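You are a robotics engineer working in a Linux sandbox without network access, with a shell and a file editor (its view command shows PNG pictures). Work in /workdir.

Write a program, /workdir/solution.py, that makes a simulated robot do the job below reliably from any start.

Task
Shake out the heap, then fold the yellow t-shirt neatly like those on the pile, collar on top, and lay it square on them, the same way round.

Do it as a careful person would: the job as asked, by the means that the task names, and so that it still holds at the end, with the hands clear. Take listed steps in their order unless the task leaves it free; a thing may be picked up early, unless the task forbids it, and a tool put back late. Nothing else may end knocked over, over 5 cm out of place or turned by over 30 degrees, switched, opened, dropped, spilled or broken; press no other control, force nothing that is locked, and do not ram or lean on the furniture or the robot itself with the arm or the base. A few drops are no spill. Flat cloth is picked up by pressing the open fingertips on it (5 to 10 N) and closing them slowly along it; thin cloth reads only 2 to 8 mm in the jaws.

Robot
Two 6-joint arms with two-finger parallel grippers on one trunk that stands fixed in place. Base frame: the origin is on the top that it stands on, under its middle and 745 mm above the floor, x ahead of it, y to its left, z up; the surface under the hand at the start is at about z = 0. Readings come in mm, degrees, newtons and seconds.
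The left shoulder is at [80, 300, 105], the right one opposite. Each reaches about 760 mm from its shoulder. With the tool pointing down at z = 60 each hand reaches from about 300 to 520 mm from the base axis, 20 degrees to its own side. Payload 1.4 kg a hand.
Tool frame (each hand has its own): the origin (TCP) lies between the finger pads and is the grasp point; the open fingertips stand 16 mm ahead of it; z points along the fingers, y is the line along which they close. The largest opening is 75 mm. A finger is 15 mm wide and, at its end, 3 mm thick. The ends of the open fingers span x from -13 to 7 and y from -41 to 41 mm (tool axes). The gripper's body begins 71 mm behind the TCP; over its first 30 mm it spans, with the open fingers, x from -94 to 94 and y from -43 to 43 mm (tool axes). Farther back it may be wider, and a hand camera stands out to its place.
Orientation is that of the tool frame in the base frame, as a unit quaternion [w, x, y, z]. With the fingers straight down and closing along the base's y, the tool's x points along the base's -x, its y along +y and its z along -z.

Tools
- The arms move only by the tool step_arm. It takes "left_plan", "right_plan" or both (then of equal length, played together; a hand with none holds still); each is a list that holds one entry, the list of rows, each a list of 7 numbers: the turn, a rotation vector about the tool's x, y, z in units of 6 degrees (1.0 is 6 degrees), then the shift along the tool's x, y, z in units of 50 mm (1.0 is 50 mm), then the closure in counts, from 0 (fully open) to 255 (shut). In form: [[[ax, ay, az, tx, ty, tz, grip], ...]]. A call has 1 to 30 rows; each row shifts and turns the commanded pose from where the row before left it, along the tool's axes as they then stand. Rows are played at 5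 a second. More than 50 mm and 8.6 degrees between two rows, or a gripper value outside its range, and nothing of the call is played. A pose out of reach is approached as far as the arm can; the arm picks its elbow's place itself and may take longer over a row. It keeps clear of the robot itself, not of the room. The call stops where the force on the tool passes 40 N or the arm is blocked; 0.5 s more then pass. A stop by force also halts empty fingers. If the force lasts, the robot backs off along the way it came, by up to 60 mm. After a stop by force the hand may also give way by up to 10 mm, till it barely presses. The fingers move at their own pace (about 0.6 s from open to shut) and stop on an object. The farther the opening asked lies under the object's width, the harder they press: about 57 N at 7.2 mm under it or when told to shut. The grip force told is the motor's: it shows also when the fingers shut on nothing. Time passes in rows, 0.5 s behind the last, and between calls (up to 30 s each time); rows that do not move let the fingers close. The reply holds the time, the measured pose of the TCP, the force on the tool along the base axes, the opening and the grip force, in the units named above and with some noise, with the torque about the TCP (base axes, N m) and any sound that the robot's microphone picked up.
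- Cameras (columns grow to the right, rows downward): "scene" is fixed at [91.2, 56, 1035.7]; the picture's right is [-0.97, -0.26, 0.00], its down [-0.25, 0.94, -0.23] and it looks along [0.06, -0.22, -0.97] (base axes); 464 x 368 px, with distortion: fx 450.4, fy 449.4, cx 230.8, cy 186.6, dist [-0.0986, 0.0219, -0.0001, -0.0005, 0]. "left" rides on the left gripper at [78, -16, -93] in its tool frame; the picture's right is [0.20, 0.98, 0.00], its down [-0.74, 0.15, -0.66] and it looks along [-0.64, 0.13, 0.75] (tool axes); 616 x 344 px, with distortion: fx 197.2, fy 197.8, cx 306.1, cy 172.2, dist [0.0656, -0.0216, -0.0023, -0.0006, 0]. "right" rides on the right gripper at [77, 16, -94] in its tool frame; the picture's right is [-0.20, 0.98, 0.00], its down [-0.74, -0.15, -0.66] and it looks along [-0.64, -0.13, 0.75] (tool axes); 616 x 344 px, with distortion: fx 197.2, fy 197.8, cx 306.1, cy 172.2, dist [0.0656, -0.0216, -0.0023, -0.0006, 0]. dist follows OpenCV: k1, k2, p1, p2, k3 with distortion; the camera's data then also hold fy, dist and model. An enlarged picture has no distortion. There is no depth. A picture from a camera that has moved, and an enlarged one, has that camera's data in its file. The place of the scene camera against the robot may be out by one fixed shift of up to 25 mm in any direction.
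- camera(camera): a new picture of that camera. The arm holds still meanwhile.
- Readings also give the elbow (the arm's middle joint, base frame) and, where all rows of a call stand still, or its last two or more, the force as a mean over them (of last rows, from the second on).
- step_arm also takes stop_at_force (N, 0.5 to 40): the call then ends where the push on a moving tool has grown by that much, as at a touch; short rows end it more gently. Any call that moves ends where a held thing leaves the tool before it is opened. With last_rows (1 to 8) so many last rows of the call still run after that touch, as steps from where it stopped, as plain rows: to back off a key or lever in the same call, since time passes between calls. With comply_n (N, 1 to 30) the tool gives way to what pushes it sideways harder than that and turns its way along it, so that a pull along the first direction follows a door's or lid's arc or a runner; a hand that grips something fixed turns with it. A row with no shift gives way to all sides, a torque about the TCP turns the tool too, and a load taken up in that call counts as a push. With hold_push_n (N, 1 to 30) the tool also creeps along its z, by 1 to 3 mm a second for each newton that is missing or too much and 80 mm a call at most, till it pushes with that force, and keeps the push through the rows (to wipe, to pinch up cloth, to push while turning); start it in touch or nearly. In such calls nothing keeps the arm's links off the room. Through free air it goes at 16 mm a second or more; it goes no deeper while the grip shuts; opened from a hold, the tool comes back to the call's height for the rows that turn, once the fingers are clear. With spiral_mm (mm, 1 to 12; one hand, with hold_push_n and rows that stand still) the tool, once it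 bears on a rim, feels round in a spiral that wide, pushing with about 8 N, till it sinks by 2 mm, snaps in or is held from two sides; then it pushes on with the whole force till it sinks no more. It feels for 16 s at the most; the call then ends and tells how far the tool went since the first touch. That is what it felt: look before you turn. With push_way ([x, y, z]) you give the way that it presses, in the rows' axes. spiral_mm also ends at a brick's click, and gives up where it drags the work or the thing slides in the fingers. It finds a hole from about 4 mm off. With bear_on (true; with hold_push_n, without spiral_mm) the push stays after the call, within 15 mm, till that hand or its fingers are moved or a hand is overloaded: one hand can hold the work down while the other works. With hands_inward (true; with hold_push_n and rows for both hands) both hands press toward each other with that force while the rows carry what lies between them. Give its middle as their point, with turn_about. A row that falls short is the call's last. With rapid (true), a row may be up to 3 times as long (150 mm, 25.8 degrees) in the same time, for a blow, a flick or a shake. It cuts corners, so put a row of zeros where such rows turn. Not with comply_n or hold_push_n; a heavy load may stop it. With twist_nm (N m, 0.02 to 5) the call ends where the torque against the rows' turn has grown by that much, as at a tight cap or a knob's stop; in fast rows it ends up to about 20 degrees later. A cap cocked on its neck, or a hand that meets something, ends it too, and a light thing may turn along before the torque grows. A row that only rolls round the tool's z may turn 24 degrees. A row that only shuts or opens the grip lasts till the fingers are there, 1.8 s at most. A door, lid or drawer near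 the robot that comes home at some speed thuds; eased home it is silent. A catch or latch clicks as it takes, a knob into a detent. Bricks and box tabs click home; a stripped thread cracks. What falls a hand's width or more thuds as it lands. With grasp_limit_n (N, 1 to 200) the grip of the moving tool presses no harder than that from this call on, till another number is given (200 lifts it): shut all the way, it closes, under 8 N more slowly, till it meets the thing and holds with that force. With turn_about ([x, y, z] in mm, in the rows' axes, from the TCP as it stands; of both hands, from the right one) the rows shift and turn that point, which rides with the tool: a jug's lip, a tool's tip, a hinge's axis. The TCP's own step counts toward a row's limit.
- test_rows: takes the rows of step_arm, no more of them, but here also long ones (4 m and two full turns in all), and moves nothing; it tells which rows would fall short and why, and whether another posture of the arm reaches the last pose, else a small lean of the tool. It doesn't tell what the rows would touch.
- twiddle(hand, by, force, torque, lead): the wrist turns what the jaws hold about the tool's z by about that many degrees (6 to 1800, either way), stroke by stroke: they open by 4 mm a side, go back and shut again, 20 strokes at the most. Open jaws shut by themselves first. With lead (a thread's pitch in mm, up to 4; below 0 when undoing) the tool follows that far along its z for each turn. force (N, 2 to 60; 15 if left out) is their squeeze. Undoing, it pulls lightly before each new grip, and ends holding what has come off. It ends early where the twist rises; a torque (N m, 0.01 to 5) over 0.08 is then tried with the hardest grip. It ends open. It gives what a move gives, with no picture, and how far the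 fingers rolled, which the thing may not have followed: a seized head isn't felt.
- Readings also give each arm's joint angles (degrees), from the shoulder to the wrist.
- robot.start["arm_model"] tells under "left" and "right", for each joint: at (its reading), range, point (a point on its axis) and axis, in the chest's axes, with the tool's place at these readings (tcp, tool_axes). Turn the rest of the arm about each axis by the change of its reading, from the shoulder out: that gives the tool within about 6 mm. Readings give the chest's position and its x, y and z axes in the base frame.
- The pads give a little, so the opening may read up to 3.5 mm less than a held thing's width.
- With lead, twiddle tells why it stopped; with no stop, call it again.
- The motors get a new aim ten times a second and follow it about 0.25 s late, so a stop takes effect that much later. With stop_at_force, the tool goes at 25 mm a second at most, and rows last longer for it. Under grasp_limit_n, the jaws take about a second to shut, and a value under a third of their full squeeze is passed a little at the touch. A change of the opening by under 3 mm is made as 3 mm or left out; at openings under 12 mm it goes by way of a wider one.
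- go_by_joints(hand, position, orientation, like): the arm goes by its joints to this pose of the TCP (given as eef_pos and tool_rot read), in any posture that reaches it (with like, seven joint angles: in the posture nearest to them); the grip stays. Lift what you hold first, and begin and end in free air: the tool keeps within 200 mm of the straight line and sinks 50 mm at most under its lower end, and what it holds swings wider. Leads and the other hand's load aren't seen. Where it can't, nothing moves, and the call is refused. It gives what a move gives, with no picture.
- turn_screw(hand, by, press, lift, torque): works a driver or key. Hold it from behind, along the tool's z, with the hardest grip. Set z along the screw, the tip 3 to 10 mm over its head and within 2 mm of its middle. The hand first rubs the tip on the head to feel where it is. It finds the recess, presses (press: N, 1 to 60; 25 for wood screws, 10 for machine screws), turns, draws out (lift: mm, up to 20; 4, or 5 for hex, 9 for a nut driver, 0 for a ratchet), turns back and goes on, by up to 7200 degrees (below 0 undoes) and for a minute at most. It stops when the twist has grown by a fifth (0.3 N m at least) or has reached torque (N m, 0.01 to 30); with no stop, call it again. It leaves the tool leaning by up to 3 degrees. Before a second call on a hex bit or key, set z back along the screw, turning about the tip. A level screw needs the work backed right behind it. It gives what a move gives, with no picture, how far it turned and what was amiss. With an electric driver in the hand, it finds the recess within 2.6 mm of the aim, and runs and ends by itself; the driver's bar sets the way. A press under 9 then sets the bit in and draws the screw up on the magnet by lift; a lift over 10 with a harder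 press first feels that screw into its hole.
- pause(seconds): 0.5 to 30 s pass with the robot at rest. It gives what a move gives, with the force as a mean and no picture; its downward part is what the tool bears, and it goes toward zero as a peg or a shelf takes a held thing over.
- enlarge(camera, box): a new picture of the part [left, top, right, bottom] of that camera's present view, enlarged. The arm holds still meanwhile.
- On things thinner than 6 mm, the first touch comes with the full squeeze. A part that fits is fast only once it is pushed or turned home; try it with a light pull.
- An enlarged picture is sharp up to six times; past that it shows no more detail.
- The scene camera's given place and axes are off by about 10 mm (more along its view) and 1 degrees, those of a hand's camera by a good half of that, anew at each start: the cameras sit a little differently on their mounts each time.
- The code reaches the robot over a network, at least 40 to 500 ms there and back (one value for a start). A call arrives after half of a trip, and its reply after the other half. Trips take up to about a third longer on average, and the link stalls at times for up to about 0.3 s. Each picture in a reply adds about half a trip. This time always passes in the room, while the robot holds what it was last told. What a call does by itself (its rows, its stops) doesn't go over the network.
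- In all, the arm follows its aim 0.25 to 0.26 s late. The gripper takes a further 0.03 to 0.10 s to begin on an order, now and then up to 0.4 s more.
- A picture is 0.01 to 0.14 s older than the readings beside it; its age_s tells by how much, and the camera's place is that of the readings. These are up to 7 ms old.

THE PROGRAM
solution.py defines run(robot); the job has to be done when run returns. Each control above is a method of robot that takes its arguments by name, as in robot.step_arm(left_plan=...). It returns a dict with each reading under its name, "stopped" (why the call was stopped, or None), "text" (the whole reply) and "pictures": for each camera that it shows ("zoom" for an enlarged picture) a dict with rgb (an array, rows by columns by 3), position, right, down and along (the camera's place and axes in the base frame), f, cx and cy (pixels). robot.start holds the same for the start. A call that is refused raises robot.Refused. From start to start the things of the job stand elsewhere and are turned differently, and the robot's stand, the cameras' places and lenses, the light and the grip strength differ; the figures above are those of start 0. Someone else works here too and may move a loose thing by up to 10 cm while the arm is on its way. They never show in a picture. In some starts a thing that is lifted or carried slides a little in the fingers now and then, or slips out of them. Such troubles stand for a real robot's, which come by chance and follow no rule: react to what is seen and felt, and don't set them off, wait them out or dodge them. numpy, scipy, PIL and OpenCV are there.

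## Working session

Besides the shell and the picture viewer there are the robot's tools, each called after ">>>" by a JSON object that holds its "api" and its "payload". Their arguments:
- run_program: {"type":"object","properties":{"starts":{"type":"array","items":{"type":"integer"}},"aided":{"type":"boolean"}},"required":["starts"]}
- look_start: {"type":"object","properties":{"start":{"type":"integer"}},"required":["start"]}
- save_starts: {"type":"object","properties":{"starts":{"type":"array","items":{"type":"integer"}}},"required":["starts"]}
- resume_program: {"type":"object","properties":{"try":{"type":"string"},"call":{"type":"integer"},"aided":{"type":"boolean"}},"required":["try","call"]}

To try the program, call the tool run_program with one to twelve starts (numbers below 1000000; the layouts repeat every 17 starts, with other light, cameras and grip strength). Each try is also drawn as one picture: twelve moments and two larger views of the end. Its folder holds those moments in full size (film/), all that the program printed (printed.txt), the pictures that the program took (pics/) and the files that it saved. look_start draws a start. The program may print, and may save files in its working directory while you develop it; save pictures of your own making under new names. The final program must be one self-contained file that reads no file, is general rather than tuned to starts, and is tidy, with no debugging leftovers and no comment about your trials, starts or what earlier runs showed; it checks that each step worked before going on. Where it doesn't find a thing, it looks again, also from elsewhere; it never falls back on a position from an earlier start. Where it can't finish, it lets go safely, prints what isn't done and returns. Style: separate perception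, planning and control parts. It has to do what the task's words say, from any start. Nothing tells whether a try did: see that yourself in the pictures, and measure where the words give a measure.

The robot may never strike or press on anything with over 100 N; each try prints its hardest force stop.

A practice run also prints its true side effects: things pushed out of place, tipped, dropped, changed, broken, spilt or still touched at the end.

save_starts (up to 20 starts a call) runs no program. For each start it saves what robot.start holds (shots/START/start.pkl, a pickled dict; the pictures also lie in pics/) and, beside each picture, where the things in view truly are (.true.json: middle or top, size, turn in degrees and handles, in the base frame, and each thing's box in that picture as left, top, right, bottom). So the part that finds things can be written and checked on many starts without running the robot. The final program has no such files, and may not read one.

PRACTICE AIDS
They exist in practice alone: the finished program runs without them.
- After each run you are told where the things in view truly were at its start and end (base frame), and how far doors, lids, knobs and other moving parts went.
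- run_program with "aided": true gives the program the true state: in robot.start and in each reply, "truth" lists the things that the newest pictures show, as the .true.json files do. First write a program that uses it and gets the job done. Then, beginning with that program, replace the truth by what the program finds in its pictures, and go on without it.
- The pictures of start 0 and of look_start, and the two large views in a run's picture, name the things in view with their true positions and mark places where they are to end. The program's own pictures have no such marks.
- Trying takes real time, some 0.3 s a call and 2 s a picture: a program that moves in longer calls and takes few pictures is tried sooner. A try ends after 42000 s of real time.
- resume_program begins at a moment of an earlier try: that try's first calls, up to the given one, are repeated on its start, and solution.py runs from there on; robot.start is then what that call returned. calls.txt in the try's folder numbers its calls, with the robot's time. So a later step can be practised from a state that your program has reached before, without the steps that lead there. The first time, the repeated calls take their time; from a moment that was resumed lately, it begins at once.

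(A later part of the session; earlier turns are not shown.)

```bash
cd /workdir; cat src/g_shirt.py; cat src/h_moves.py
```

```text
from b_sight import *
# =============================================================================
# Perception: the shirt's shape
# =============================================================================
# Points of a shirt are (u, v): u runs from the hem to the collar, v across from the middle.

LENGTH, HALF_WIDTH = 437.0, 159.0
HALF_OUTLINE = np.array([(0, HALF_WIDTH), (257, HALF_WIDTH), (255, 201), (333, 243), (392, 139), (426, 61), (LENGTH, 50),
                         (426, 28), (423, 0)])
FLOWER, CUFF, EDGE_HEIGHT = np.array([290.0, 0.0]), np.array([300.0, 240.0]), 3.0
SIDE_FOLD, HEM_FOLD, CROSS_FOLD, PILE_TOP = 85.0, 72.0, 210.0, 50.0
# Points near the hem's corner, on the flank and on the sleeve of one side, and on the collar's peak of the other.
SPREAD_MARKS, COLLAR_MARK = [(22, HALF_WIDTH - 27), (80, HALF_WIDTH - 21), (305, 190)], (416, -48)
FOLDED_MIDDLE, FOLDED_SIZE = np.array([(CROSS_FOLD + LENGTH) / 2, 0.0]), np.array([LENGTH - CROSS_FOLD, 188.0])


class Frame:
    """A place and a heading on the table."""

    def __init__(self, point, heading, local=(0.0, 0.0)):
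        self.origin, self.heading = point - turned(local, heading), float(heading)

    def place(self, points):
        return self.origin + turned(points, self.heading)

    def local(self, points):
        return turned(np.asarray(points) - self.origin, -self.heading)

    def way(self, local):
        return unit(turned(local, self.heading))


def fold_line(u):
    """The v of a side's fold: inside the pile's edge, and more so at the hem, since the cloth spreads when it is turned over."""
    return np.interp(u, [0, 280], [HEM_FOLD, SIDE_FOLD])


def pattern(sides=(), start=0.0, end=LENGTH, line=fold_line):
    """Points round a shirt whose `sides` (1, -1) are folded in, and of which u = `start` to `end` is left."""
    mask = np.zeros((500, 460), np.uint8)
    cv2.fillPoly(mask, [(np.vstack([HALF_OUTLINE, HALF_OUTLINE[::-1] * [1, -1]]) + [10, 250]).astype(np.int32)], 1)
    mask[:, :int(start) + 10] = mask[:, int(end) + 11:] = 0
    for side in sides:
        mask[(np.arange(500)[:, None] - 250) * side > line(np.arange(460) - 10)] = 0
    return cv2.findContours(mask, cv2.RETR_EXTERNAL, cv2.CHAIN_APPROX_NONE)[0][0][::8, 0] - [10.0, 250.0]


STRIP, FOLDED = pattern((1, -1)), pattern((1, -1), CROSS_FOLD)
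PILED = FOLDED_MIDDLE + 0.96 * (pattern((1, -1), CROSS_FOLD, line=lambda u: FOLDED_SIZE[1] / 2 + 0 * u) - FOLDED_MIDDLE)
SKIRT = pattern()[pattern()[:, 0] < 220]


def match(patch, points, guess, shift=80, turn=25, pivot=None):
    """The frame near `guess` that lays a pattern's points on the outline, and the share of them that lie on it."""
    middle = points.mean(0) if pivot is None else pivot
    steps = np.arange(-shift, shift + 1, 10.0)
    places = guess.place(middle) + np.stack(np.meshgrid(steps, steps), -1).reshape(-1, 2)
    trials = []
    for heading in guess.heading + np.arange(-turn, turn + 1, 5.0):
        laid = places[:, None] + turned(points - middle, heading)
        score = np.where(lookup(patch.seen, laid), np.exp(-(lookup(patch.inside, laid) / 12)**2), 0.5).mean(1)
        trials.append((score.max(), *places[score.argmax()], heading))

    def misses(values):
        cells = Frame(values[:2], values[2], middle).place(shown) - MAP_ORIGIN
        return ndimage.map_coordinates(patch.inside, cells.T, float, order=1, mode="nearest")

    values = np.array(max(trials)[1:])
    shown = points[lookup(patch.seen, Frame(values[:2], values[2], middle).place(points))]
    if len(shown) < len(points) / 4:
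        return guess, 0.0
    values = least_squares(misses, values, loss="cauchy", f_scale=6.0, x_scale=[3.0, 3.0, 1.0]).x
    return Frame(values[:2], wrap(values[2]), middle), float((abs(misses(values)) < 10).mean())


def has_seam(cloth, frame):
    """Whether a darker line runs along the edge that the frame takes for the hem."""
    edge = np.array([cloth.edge(frame.place([0, v]), frame.way([-1, 0]), 3.0, 25.0) for v in range(-130, 131, 10)])
    points = edge[:, None, None] + turned(np.stack(np.meshgrid(range(2, 32), range(-4, 5, 2)), -1), frame.heading)
    green = cv2.GaussianBlur(cloth.rgb[..., 1].astype(np.float32), (0, 0), 0.8)
    shade = ndimage.map_coordinates(green, np.moveaxis(points - MAP_ORIGIN, -1, 0), order=1).mean(1)
    dips = np.minimum(shade[:, :-8], shade[:, 8:]) / np.maximum(shade[:, 4:-4], 1) - 1
    return np.median(ndimage.maximum_filter1d(dips, 3, axis=1), 0).max() > 0.04


def is_creased(cloth, frame):
    """Whether deep creases run over the lower half of a spread shirt, as when its two layers are shifted against each other."""
    points = frame.place(np.stack(np.meshgrid(range(10, 200), range(-145, 146)), -1)) - MAP_ORIGIN
    shade = np.log(ndimage.map_coordinates(cloth.rgb[..., 1], np.moveaxis(points, -1, 0), float, order=1) + 1)
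    return (cv2.GaussianBlur(shade, (0, 0), 2.0) - cv2.GaussianBlur(shade, (0, 0), 8.0))[10:-10, 35:-10].std() > 0.047


def find_skirt(cloth, guess):
    """The frame of a shirt whose hem and lower flanks lie flat, or None."""
    found = [match(cloth, SKIRT, guess, 40, 10)]
    found += [match(cloth, SKIRT, Frame(cloth.centre, heading, SKIRT.mean(0)), 180, 45) for heading in range(0, 360, 90)]
    found = [(frame, fit) for frame, fit in found if fit > 0.7 and lookup(cloth.inside, frame.place(SKIRT.mean(0))) > 40]
    return max(found, key=lambda one: one[1] + 0.35 * has_seam(cloth, one[0]))[0] if found else None


def without_fold(side):
    """The part of the outline that stays where it is when that side is folded in."""
    points = pattern([side])
    return points[points[:, 1] * side < fold_line(points[:, 0]) - 8]


def without_corner(points, side):
    return points[(points[:, 0] > 180) | (points[:, 1] * side < 0)]


def covers(cloth, frame, marks, side):
    """Whether the cloth lies on all these points of a shirt, as far as they are seen; their v counts towards that side."""
    points = frame.place(np.array(marks) * [1, side])
    return ((lookup(cloth.inside, points) > 0) | ~lookup(cloth.seen, points)).all()


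def flat_edge(cloth, frame):
    """Points on the outline of the shirt's lower part, which lies flat, and the outward directions there."""
    outline = ndimage.gaussian_filter1d(cloth.outline, 2, axis=0, mode="wrap")
    (u, v), chosen = frame.local(outline).T, ndimage.minimum_filter1d(lookup(cloth.seen, outline), 20, mode="wrap")
    hem, flank = (abs(u) < 15) & (abs(v) < HALF_WIDTH - 15), (abs(abs(v) - HALF_WIDTH) < 12) & (u > 15) & (u < 160)
    chosen = np.flatnonzero(chosen & (hem | flank))[::6]
    outward = turned(np.where(hem[:, None], [-1, 0], np.sign(v)[:, None] * [0, 1]), frame.heading)
    return at_height(outline[chosen], EDGE_HEIGHT), at_height(outward[chosen], 0.0)


def patch_in(view, colour, z):
    """The area and the middle of the patch of that colour, taken to lie at height z."""
    try:
        top = Cloth([TableMap([view], z)], colour)
    except Setback:
        return 0.0, None
    return top.area, top.centre


def folded_frame(top, guess=None):
    """The frame of a folded shirt that lies face up, by its outline and its print or a guess, and how well it fits."""
    if top.flower is not None:
        return match(top, PILED, Frame(top.flower, 0.0, FLOWER), 10, 180, FLOWER)
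    if guess is None:
        raise Setback("the print of the folded shirt does not show")
    return match(top, PILED, Frame(top.centre, guess.heading, FOLDED_MIDDLE), 20, 30)


def margins(top, pile):
    """By how much a shirt reaches beyond the pile's fold, first flank, collar and second flank; slivers do not count."""
    core = pile.local(np.argwhere(top.inside >= min(10, top.inside.max())) + MAP_ORIGIN)
    low, high = np.percentile(core, [0.3, 99.7], axis=0) - FOLDED_MIDDLE
    return np.r_[-low, high] + 10 - np.tile(FOLDED_SIZE / 2, 2)


def bulge(top, pile, side):
    """Where a flank of the shirt on the pile sticks out: the u of that place, the v of the flank's line, and by how much."""
    (u, v), marks = (pile.local(top.outline) * [1, side]).T, np.arange(CROSS_FOLD + 25, LENGTH - 15, 10.0)
    edge = np.array([v[abs(u - mark) <= 5].max(initial=0) for mark in marks])
    line = max(np.percentile(edge, 30), FOLDED_SIZE[1] / 2)
    return np.average(marks, weights=np.maximum(edge - line, 1e-3)**2), line, edge.max() - line
from f_station import *
# =============================================================================
# Control: handling the cloth and the pile
# =============================================================================

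PILE_PRESS, TABLE_PRESS, STUCK, SKIM = 25.0, 7.0, 14.0, 2.5


def stiffness(hand, point):
    """How many newtons the fingertips press for each mm that they are aimed below the table."""
    return np.interp(np.linalg.norm(point[:2] - foot(hand)), [170, 260, 350, 450, 560], [4.5, 2.8, 2.4, 1.8, 1.0])


class Handler:
    """Pinches cloth, and hangs, lays and carries it; slides the pile."""

    def __init__(self, station):
        self.station, self.arms, self.cell = station, station.arms, station.cell
        self.alarmed = False

    def press(self, poses, force, opening=None):
        """Sets the fingertips down at these poses, pressing with about that force."""
        arms, stiff = self.arms, {hand: stiffness(hand, p) for hand, p in poses.items()}
        paths = {hand: np.vstack([arms.now[hand], (arms.now[hand] + p) / 2, p + np.c_[[14, 5, 2 - force / stiff[hand]]] * UP])
                 for hand, p in poses.items()}
        for _ in range(4):
            with contextlib.suppress(Bumped):
                arms.play(paths, opening)
            amiss = {hand: force - arms.force(hand)[2] for hand in poses}
            paths = {hand: arms.now[hand] - np.c_[[0, min(0.8 * lack / stiff[hand], 6)]] * UP
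                     for hand, lack in amiss.items() if not -5 < lack < 3.5}
            if not paths:
                return

    def hover(self, poses, opening, height=135.0):
        """Brings the hands over these poses."""
        self.arms.follow(approach(self.cell, self.arms.now, poses, height), opening)

    def lag(self, hand, grip):
        """How far the fingertips trail their aim in the direction of the grip's sweep, as a shift that would make up for it."""
        aim = self.arms.now[hand]
        inward = -grip.sense(aim[3]) * direction(aim[3] + 90)
        return (tips_of(aim) - tips_of(self.arms.measured(hand)))[:2] @ inward, np.r_[inward, np.zeros(4)]

    def shut(self, grips, paths, opening):
        """Shuts the fingers along the paths; where the sweeping one sticks to the table, it is eased until it slides."""
        arms, scoops = self.arms, [hand for hand in paths if grips[hand].sweep]
        paths = {hand: path - path[0] + arms.now[hand] for hand, path in paths.items()}
        before = {hand: self.lag(hand, grips[hand])[0] for hand in scoops}
        arms.play({hand: path[:3] for hand, path in paths.items()}, {hand: opening[hand] * CLOSING[1:3, 0] for hand in paths})
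        for _ in range(3):
            easing = {}
            for hand in scoops:
                lag, inward = self.lag(hand, grips[hand])
                short = lag - before[hand] - (arms.now[hand] - paths[hand][2]) @ inward
                self.station.robot.note('mid', hand, round(before[hand], 1), round(lag, 1), 'short', round(short, 1), arms.force(hand), arms.gap(hand))  # DEV
                if short > STUCK:
                    rise = 0.35 * max(arms.force(hand)[2], 6) / stiffness(hand, arms.now[hand])
                    easing[hand] = arms.now[hand] + np.c_[[0, 0.7, 1]] * rise * UP + np.c_[[0, 0, 0.4]] * short * inward
            if not easing:
                break
            arms.play(easing)
        fade = np.linspace(1, [0, 0, 0.5, 0, 0, 0], len(CLOSING) - 2)
        arms.play({hand: path[2:] + fade * (arms.now[hand] - path[2]) for hand, path in paths.items()},
                  {hand: opening[hand] * CLOSING[3:, 0] for hand in paths})

    def pinch(self, grips, closed):
        """Closes the fingers along the table; a hand that gets too few layers tries once more, farther in."""
        arms, hands = self.arms, list(grips)
        paths = {hand: grip.closing(closed[hand]) for hand, grip in grips.items()}
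        opening = {hand: grip.width(closed[hand]) for hand, grip in grips.items()}
        middle = np.mean([grip.point for grip in grips.values()], 0)
        for force in (11.0, 13.0):
            landing = {hand: paths[hand][0] for hand in hands}
            if force > 11:
                arms.grip({hand: max(arms.gap(hand), 12.0) for hand in hands})
                self.station.rise(hands, 25.0)
                self.hover(landing, opening, 0.0)
            self.press(landing, force)
            with contextlib.suppress(Bumped):
                self.shut(grips, {hand: paths[hand] for hand in hands}, opening)
            for hand in hands:
                grip, lag = grips[hand], self.lag(hand, grips[hand])[0]
                self.station.robot.note('pinched', hand, type(grip).__name__, round(grip.opening), 'lag', round(lag, 1), 'gap', arms.gap(hand), tips_of(arms.measured(hand)) - np.r_[grip.point, 0])  # DEV
                inward = 4 * unit(middle - grip.point) - 5 * grip.outward
                more_dip = np.clip((12 - lag) / 4, -2.5, 2.5) * (grip.dip > 0)
                paths[hand] = grip.closing(closed[hand] + np.r_[inward, np.zeros(4)], more_dip)
                opening[hand] += 12.0
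            hands = [hand for hand in hands if not arms.holds(hand) or arms.gap(hand) < grips[hand].gap]
            if not hands:
                return
        if any(not arms.holds(hand) or arms.gap(hand) < 0.6 * grips[hand].gap for hand in hands):
            with contextlib.suppress(Slipped):
                self.station.rise(grips, 14.0)
            self.let_go({hand: grip.outward for hand, grip in grips.items()}, gently=True)
            raise Missed("the fingers did not catch the cloth")

    def take(self, ways, cloth):
        """Makes the pinch of the first of these ways that the hands can get to, and gives that way."""
        for way in ways:
            grips, closed = way[:2]
            try:
                self.hover({hand: grip.closing(closed[hand])[0] for hand, grip in grips.items()},
                           {hand: grip.width(closed[hand]) for hand, grip in grips.items()})
            except NoWay:
                continue
            self.alarmed = not self.alarmed and cloth.has_left(self.station.scene())
            if self.alarmed:
                raise Missed("the shirt has been moved")
            self.station.robot.note('take', closed, {h: p[-1] for h, p in way[2].items()})  # DEV
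            self.pinch(grips, closed)
            self.station.robot.probe('pinched', closed)  # DEV
            return way
        raise NoWay("the hands cannot get to the cloth")

    def let_go(self, ways, gently=False):
        """Opens the fingers so that only the one on the given side moves, strokes the cloth down that way, and lifts them.

        Done `gently`, the stroke is shorter and climbs, so that it does not push what lies underneath.
        """
        arms = self.arms
        slipped = [arms.gap(hand) for hand in ways]  # DEV
        self.station.robot.probe('held', ways, True)  # DEV
        openings, opened, paths = releasing(self.cell, arms.now, ways, gently)
        widths = {hand: max(opening, 30) + arms.gap(hand) for hand, opening in openings.items()}
        with contextlib.suppress(Bumped):
            arms.play(opened, {hand: width * np.array([0.45, 0.77, 1.0]) for hand, width in widths.items()})
            self.station.robot.note('opened', list(openings.values()), slipped)  # DEV
            self.station.robot.probe('opened', ways)  # DEV
            if paths:
                return arms.play(paths)
        arms.grip(widths)
        self.station.rise(ways)

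    def put_down(self):
        """Lowers what the hands may still hold, and lets go of it."""
        arms = self.arms
        hands = list(filter(arms.holds, SIDE))
        if not hands:
            return
        if max(arms.now[hand][2] for hand in hands) > 150:
            with contextlib.suppress(NoWay):
                self.station.park([hand for hand in SIDE if hand not in hands])
            with contextlib.suppress(NoWay, Slipped):
                arms.play(draping(self.cell, arms.now, hands))
        with contextlib.suppress(Slipped):
            self.station.rise(hands, min(PILE_TOP + 50 - min(arms.now[hand][2] for hand in hands), -1.0))
        arms.grip({hand: 40.0 for hand in hands})
        self.station.rise(hands)

    def carry(self, options, cloth, pace=45.0, gently=False):
        """Makes the first set of simultaneous moves that can be made; if the cloth slips, it is taken back to where it lay."""
        grips, _, paths, courses = self.take((way for moves in options for way in carries(self.cell, self.arms.now, moves, pace)), cloth)
        better = {hand: corrected(path, grips[hand], courses[hand], tips_of(self.arms.measured(hand))[:2]) for hand, path in paths.items()}
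        for share in (1.0, 0.5):
            blend = {hand: path + share * (better[hand] - path) for hand, path in paths.items()}
            if self.cell.worst_strain(self.arms.now, blend) < 1.2:
                self.station.robot.note('corrected', share, {h: (better[h] - p)[-1, :2] for h, p in paths.items()})  # DEV
                paths = blend
                break
        try:
            if self.station.robot.stage == '5' and V.get('peek'):  # DEV
                z = next(iter(paths.values()))[:, 2]; high = np.flatnonzero(z > z.max() - 14); at = 0  # DEV
                for k, cut in enumerate((high[0], high[-1], np.flatnonzero(z > 150)[-1])):  # DEV
                    if cut > at: self.arms.play({h: p[at:cut + 1] for h, p in paths.items()}); at = cut  # DEV
                    self.station.robot.probe(f'way{k}', paths, True)  # DEV
                paths = {h: p[at:] for h, p in paths.items()}  # DEV
            self.arms.play(paths)
        except (Slipped, Bumped) as trouble:
            with contextlib.suppress(Slipped, Bumped):
                self.arms.play(self.arms.way_back)
            self.let_go({hand: grip.outward for hand, grip in grips.items()}, gently=True)
            raise Missed(trouble)
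        self.let_go({hand: unit(course[-1, :2] - course[-2, :2]) for hand, course in courses.items()}, gently)

    def slack_span(self):
        """A little less than the distance between the hands' fingertips."""
        left, right = (tips_of(self.arms.measured(hand)) for hand in SIDE)
        return np.linalg.norm(left - right) - 12

    def stretch(self, hang, widest):
        """Draws the raised hands apart until the cloth is taut."""
        hang.span = widest
        with contextlib.suppress(NoWay):
            self.arms.move(sequence(hang.aloft(*hang.top)), pace=10, stop_at_force=7)
        hang.span = self.slack_span()

    def shake_out(self, pairs, cloth, lay):
        """Holds the cloth up by the first pair of grips that can be made, shakes it and lays it out."""
        ways = (way for grips in pairs for way in lifts(self.cell, self.arms.now, grips, lay.widest))
        _, _, paths, hang = self.take(ways, cloth)
        try:
            try:
                self.arms.play(paths)
            except Bumped:
                self.station.robot.note('Bumped aloft', self.arms.now)  # DEV
                hang.span = self.slack_span()
            if lay.widest:
                self.stretch(hang, lay.widest)
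            self.station.robot.note('span', hang.span)  # DEV
            self.arms.play(hang.laying(self.arms.now, lay))
        except Setback as trouble:
            self.put_down()
            raise Slipped(trouble)
        self.let_go({hand: direction(lay.stroke * side) for hand, side in SIDE.items()})

    def drag(self, hand, path):
        """Presses the open fingers on the pile and takes it along the path, making up for the arm's give; tells where it got to."""
        arms, path = self.arms, path + 8 * UP
        self.hover({hand: path[0]}, {hand: OPEN}, 190.0)
        with contextlib.suppress(Bumped):
            arms.play({hand: np.linspace(arms.now[hand], path[0], 4)})
            self.station.robot.note('over pile', tips_of(arms.measured(hand)), arms.force(hand))  # DEV
            arms.play({hand: np.tile(path[0], (8, 1))}, hold_push_n=PILE_PRESS / 2)
            self.station.robot.note('on pile', tips_of(arms.measured(hand)), arms.force(hand))  # DEV
            arms.play({hand: np.vstack([np.tile(path[0], (7, 1)), path])}, hold_push_n=PILE_PRESS)
            for _ in range(2):
                lag = path[-1, :2] - arms.measured(hand)[:2]
                if np.linalg.norm(lag) > 10:
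                    self.push_by(hand, lag)
            self.push_by(hand, arms.measured(hand)[:2] - arms.now[hand][:2])
        reached = tips_of(arms.measured(hand))[:2]
        self.station.rise([hand], 65.0)
        arms.settle(hand)
        return reached

    def push_by(self, hand, shift):
        shares = np.linspace(0, 1, 2 + int(np.linalg.norm(shift) / 15))[:, None]
        self.arms.play({hand: self.arms.now[hand] + shares * np.r_[shift, np.zeros(4)]}, hold_push_n=PILE_PRESS)

    def skim(self, hand, path):
        """Takes fingertips that press on the table along the path just above it: higher where they rub, else ever lower."""
        arms = self.arms
        touch = tips_of(arms.measured(hand))[2]
        level, lowest = min(touch, 2.0) + SKIM, min(touch, -2.0) + SKIM
        rise = level + 1 - tips_of(arms.now[hand])[2]
        marks = [0, *range(6, len(path) - 2, 3), len(path) - 1]
        for first, last in zip(marks, marks[1:]):
            part = path[first:last + 1] - path[first] + arms.now[hand]
            arms.play({hand: part + np.minimum(np.arange(len(part)), 1)[:, None] * rise * UP})
            height, rub = tips_of(arms.measured(hand))[2], arms.force(hand)[2]
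            self.station.robot.note('part', round(level, 1), tips_of(arms.measured(hand)), arms.force(hand))  # DEV
            if rub > TABLE_PRESS:
                level = np.clip(height + 1, level, touch + 2 * SKIM)
            elif rub < 2:
                level = max(min(level, height) - 0.7, lowest)
            rise = np.clip(0.8 * (level - height), -3, 3) + 0.15 * (rub - 2) * (rub > TABLE_PRESS)

    def push(self, options):
        """Makes the first of these pushes that a hand can get to, and takes it back before it rises; gives the frame reached."""
        arms = self.arms
        for hand, path, way, end in itertools.islice(options, 8):
            try:
                self.hover({hand: path[0] + 70 * UP}, {hand: SHUT}, 190.0)
            except NoWay:
                continue
            self.press({hand: path[0]}, TABLE_PRESS)
            self.station.robot.note('down', tips_of(arms.measured(hand)), arms.force(hand))  # DEV
            with contextlib.suppress(Bumped):
                self.skim(hand, path)
            self.station.robot.note('pushed', tips_of(arms.measured(hand)), tips_of(path[-1]), arms.measured(hand)[3:], path[-1, 3:], arms.force(hand))  # DEV
            self.station.robot.probe('pushed', [hand])  # DEV
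            arms.play({hand: arms.now[hand] + np.c_[[0, 15, 35, 45]] * np.r_[-way, 0.4, 0, 0, 0]})
            self.station.rise([hand], 100.0)
            arms.settle(hand)
            return end
        raise NoWay("no way to push the pile")

    def tuck(self, options):
        """Makes the first of these strokes that a hand can get to, at its true height, and takes it back before it rises."""
        arms = self.arms
        for hand, path in options:
            try:
                self.hover({hand: path[0]}, {hand: TUCK_OPENING}, 190.0)
            except NoWay:
                continue
            with contextlib.suppress(Bumped):
                arms.play({hand: np.linspace(arms.now[hand], path[0], 5)})
                path = path + np.clip((path[0] - arms.measured(hand))[2], -6, 10) * UP
                arms.play({hand: np.vstack([path, path[-1]])})
                self.station.robot.note('tucked', hand, self.cell.pile.local(tips_of(arms.measured(hand))[:2]), tips_of(arms.measured(hand))[2], path[-1, 3:], arms.force(hand))  # DEV
                arms.play({hand: np.linspace(path[-1], path[0] + 14 * UP, 6)})
            return self.station.rise([hand], 100.0)
        raise NoWay("no hand can get at the shirt's flank")
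```

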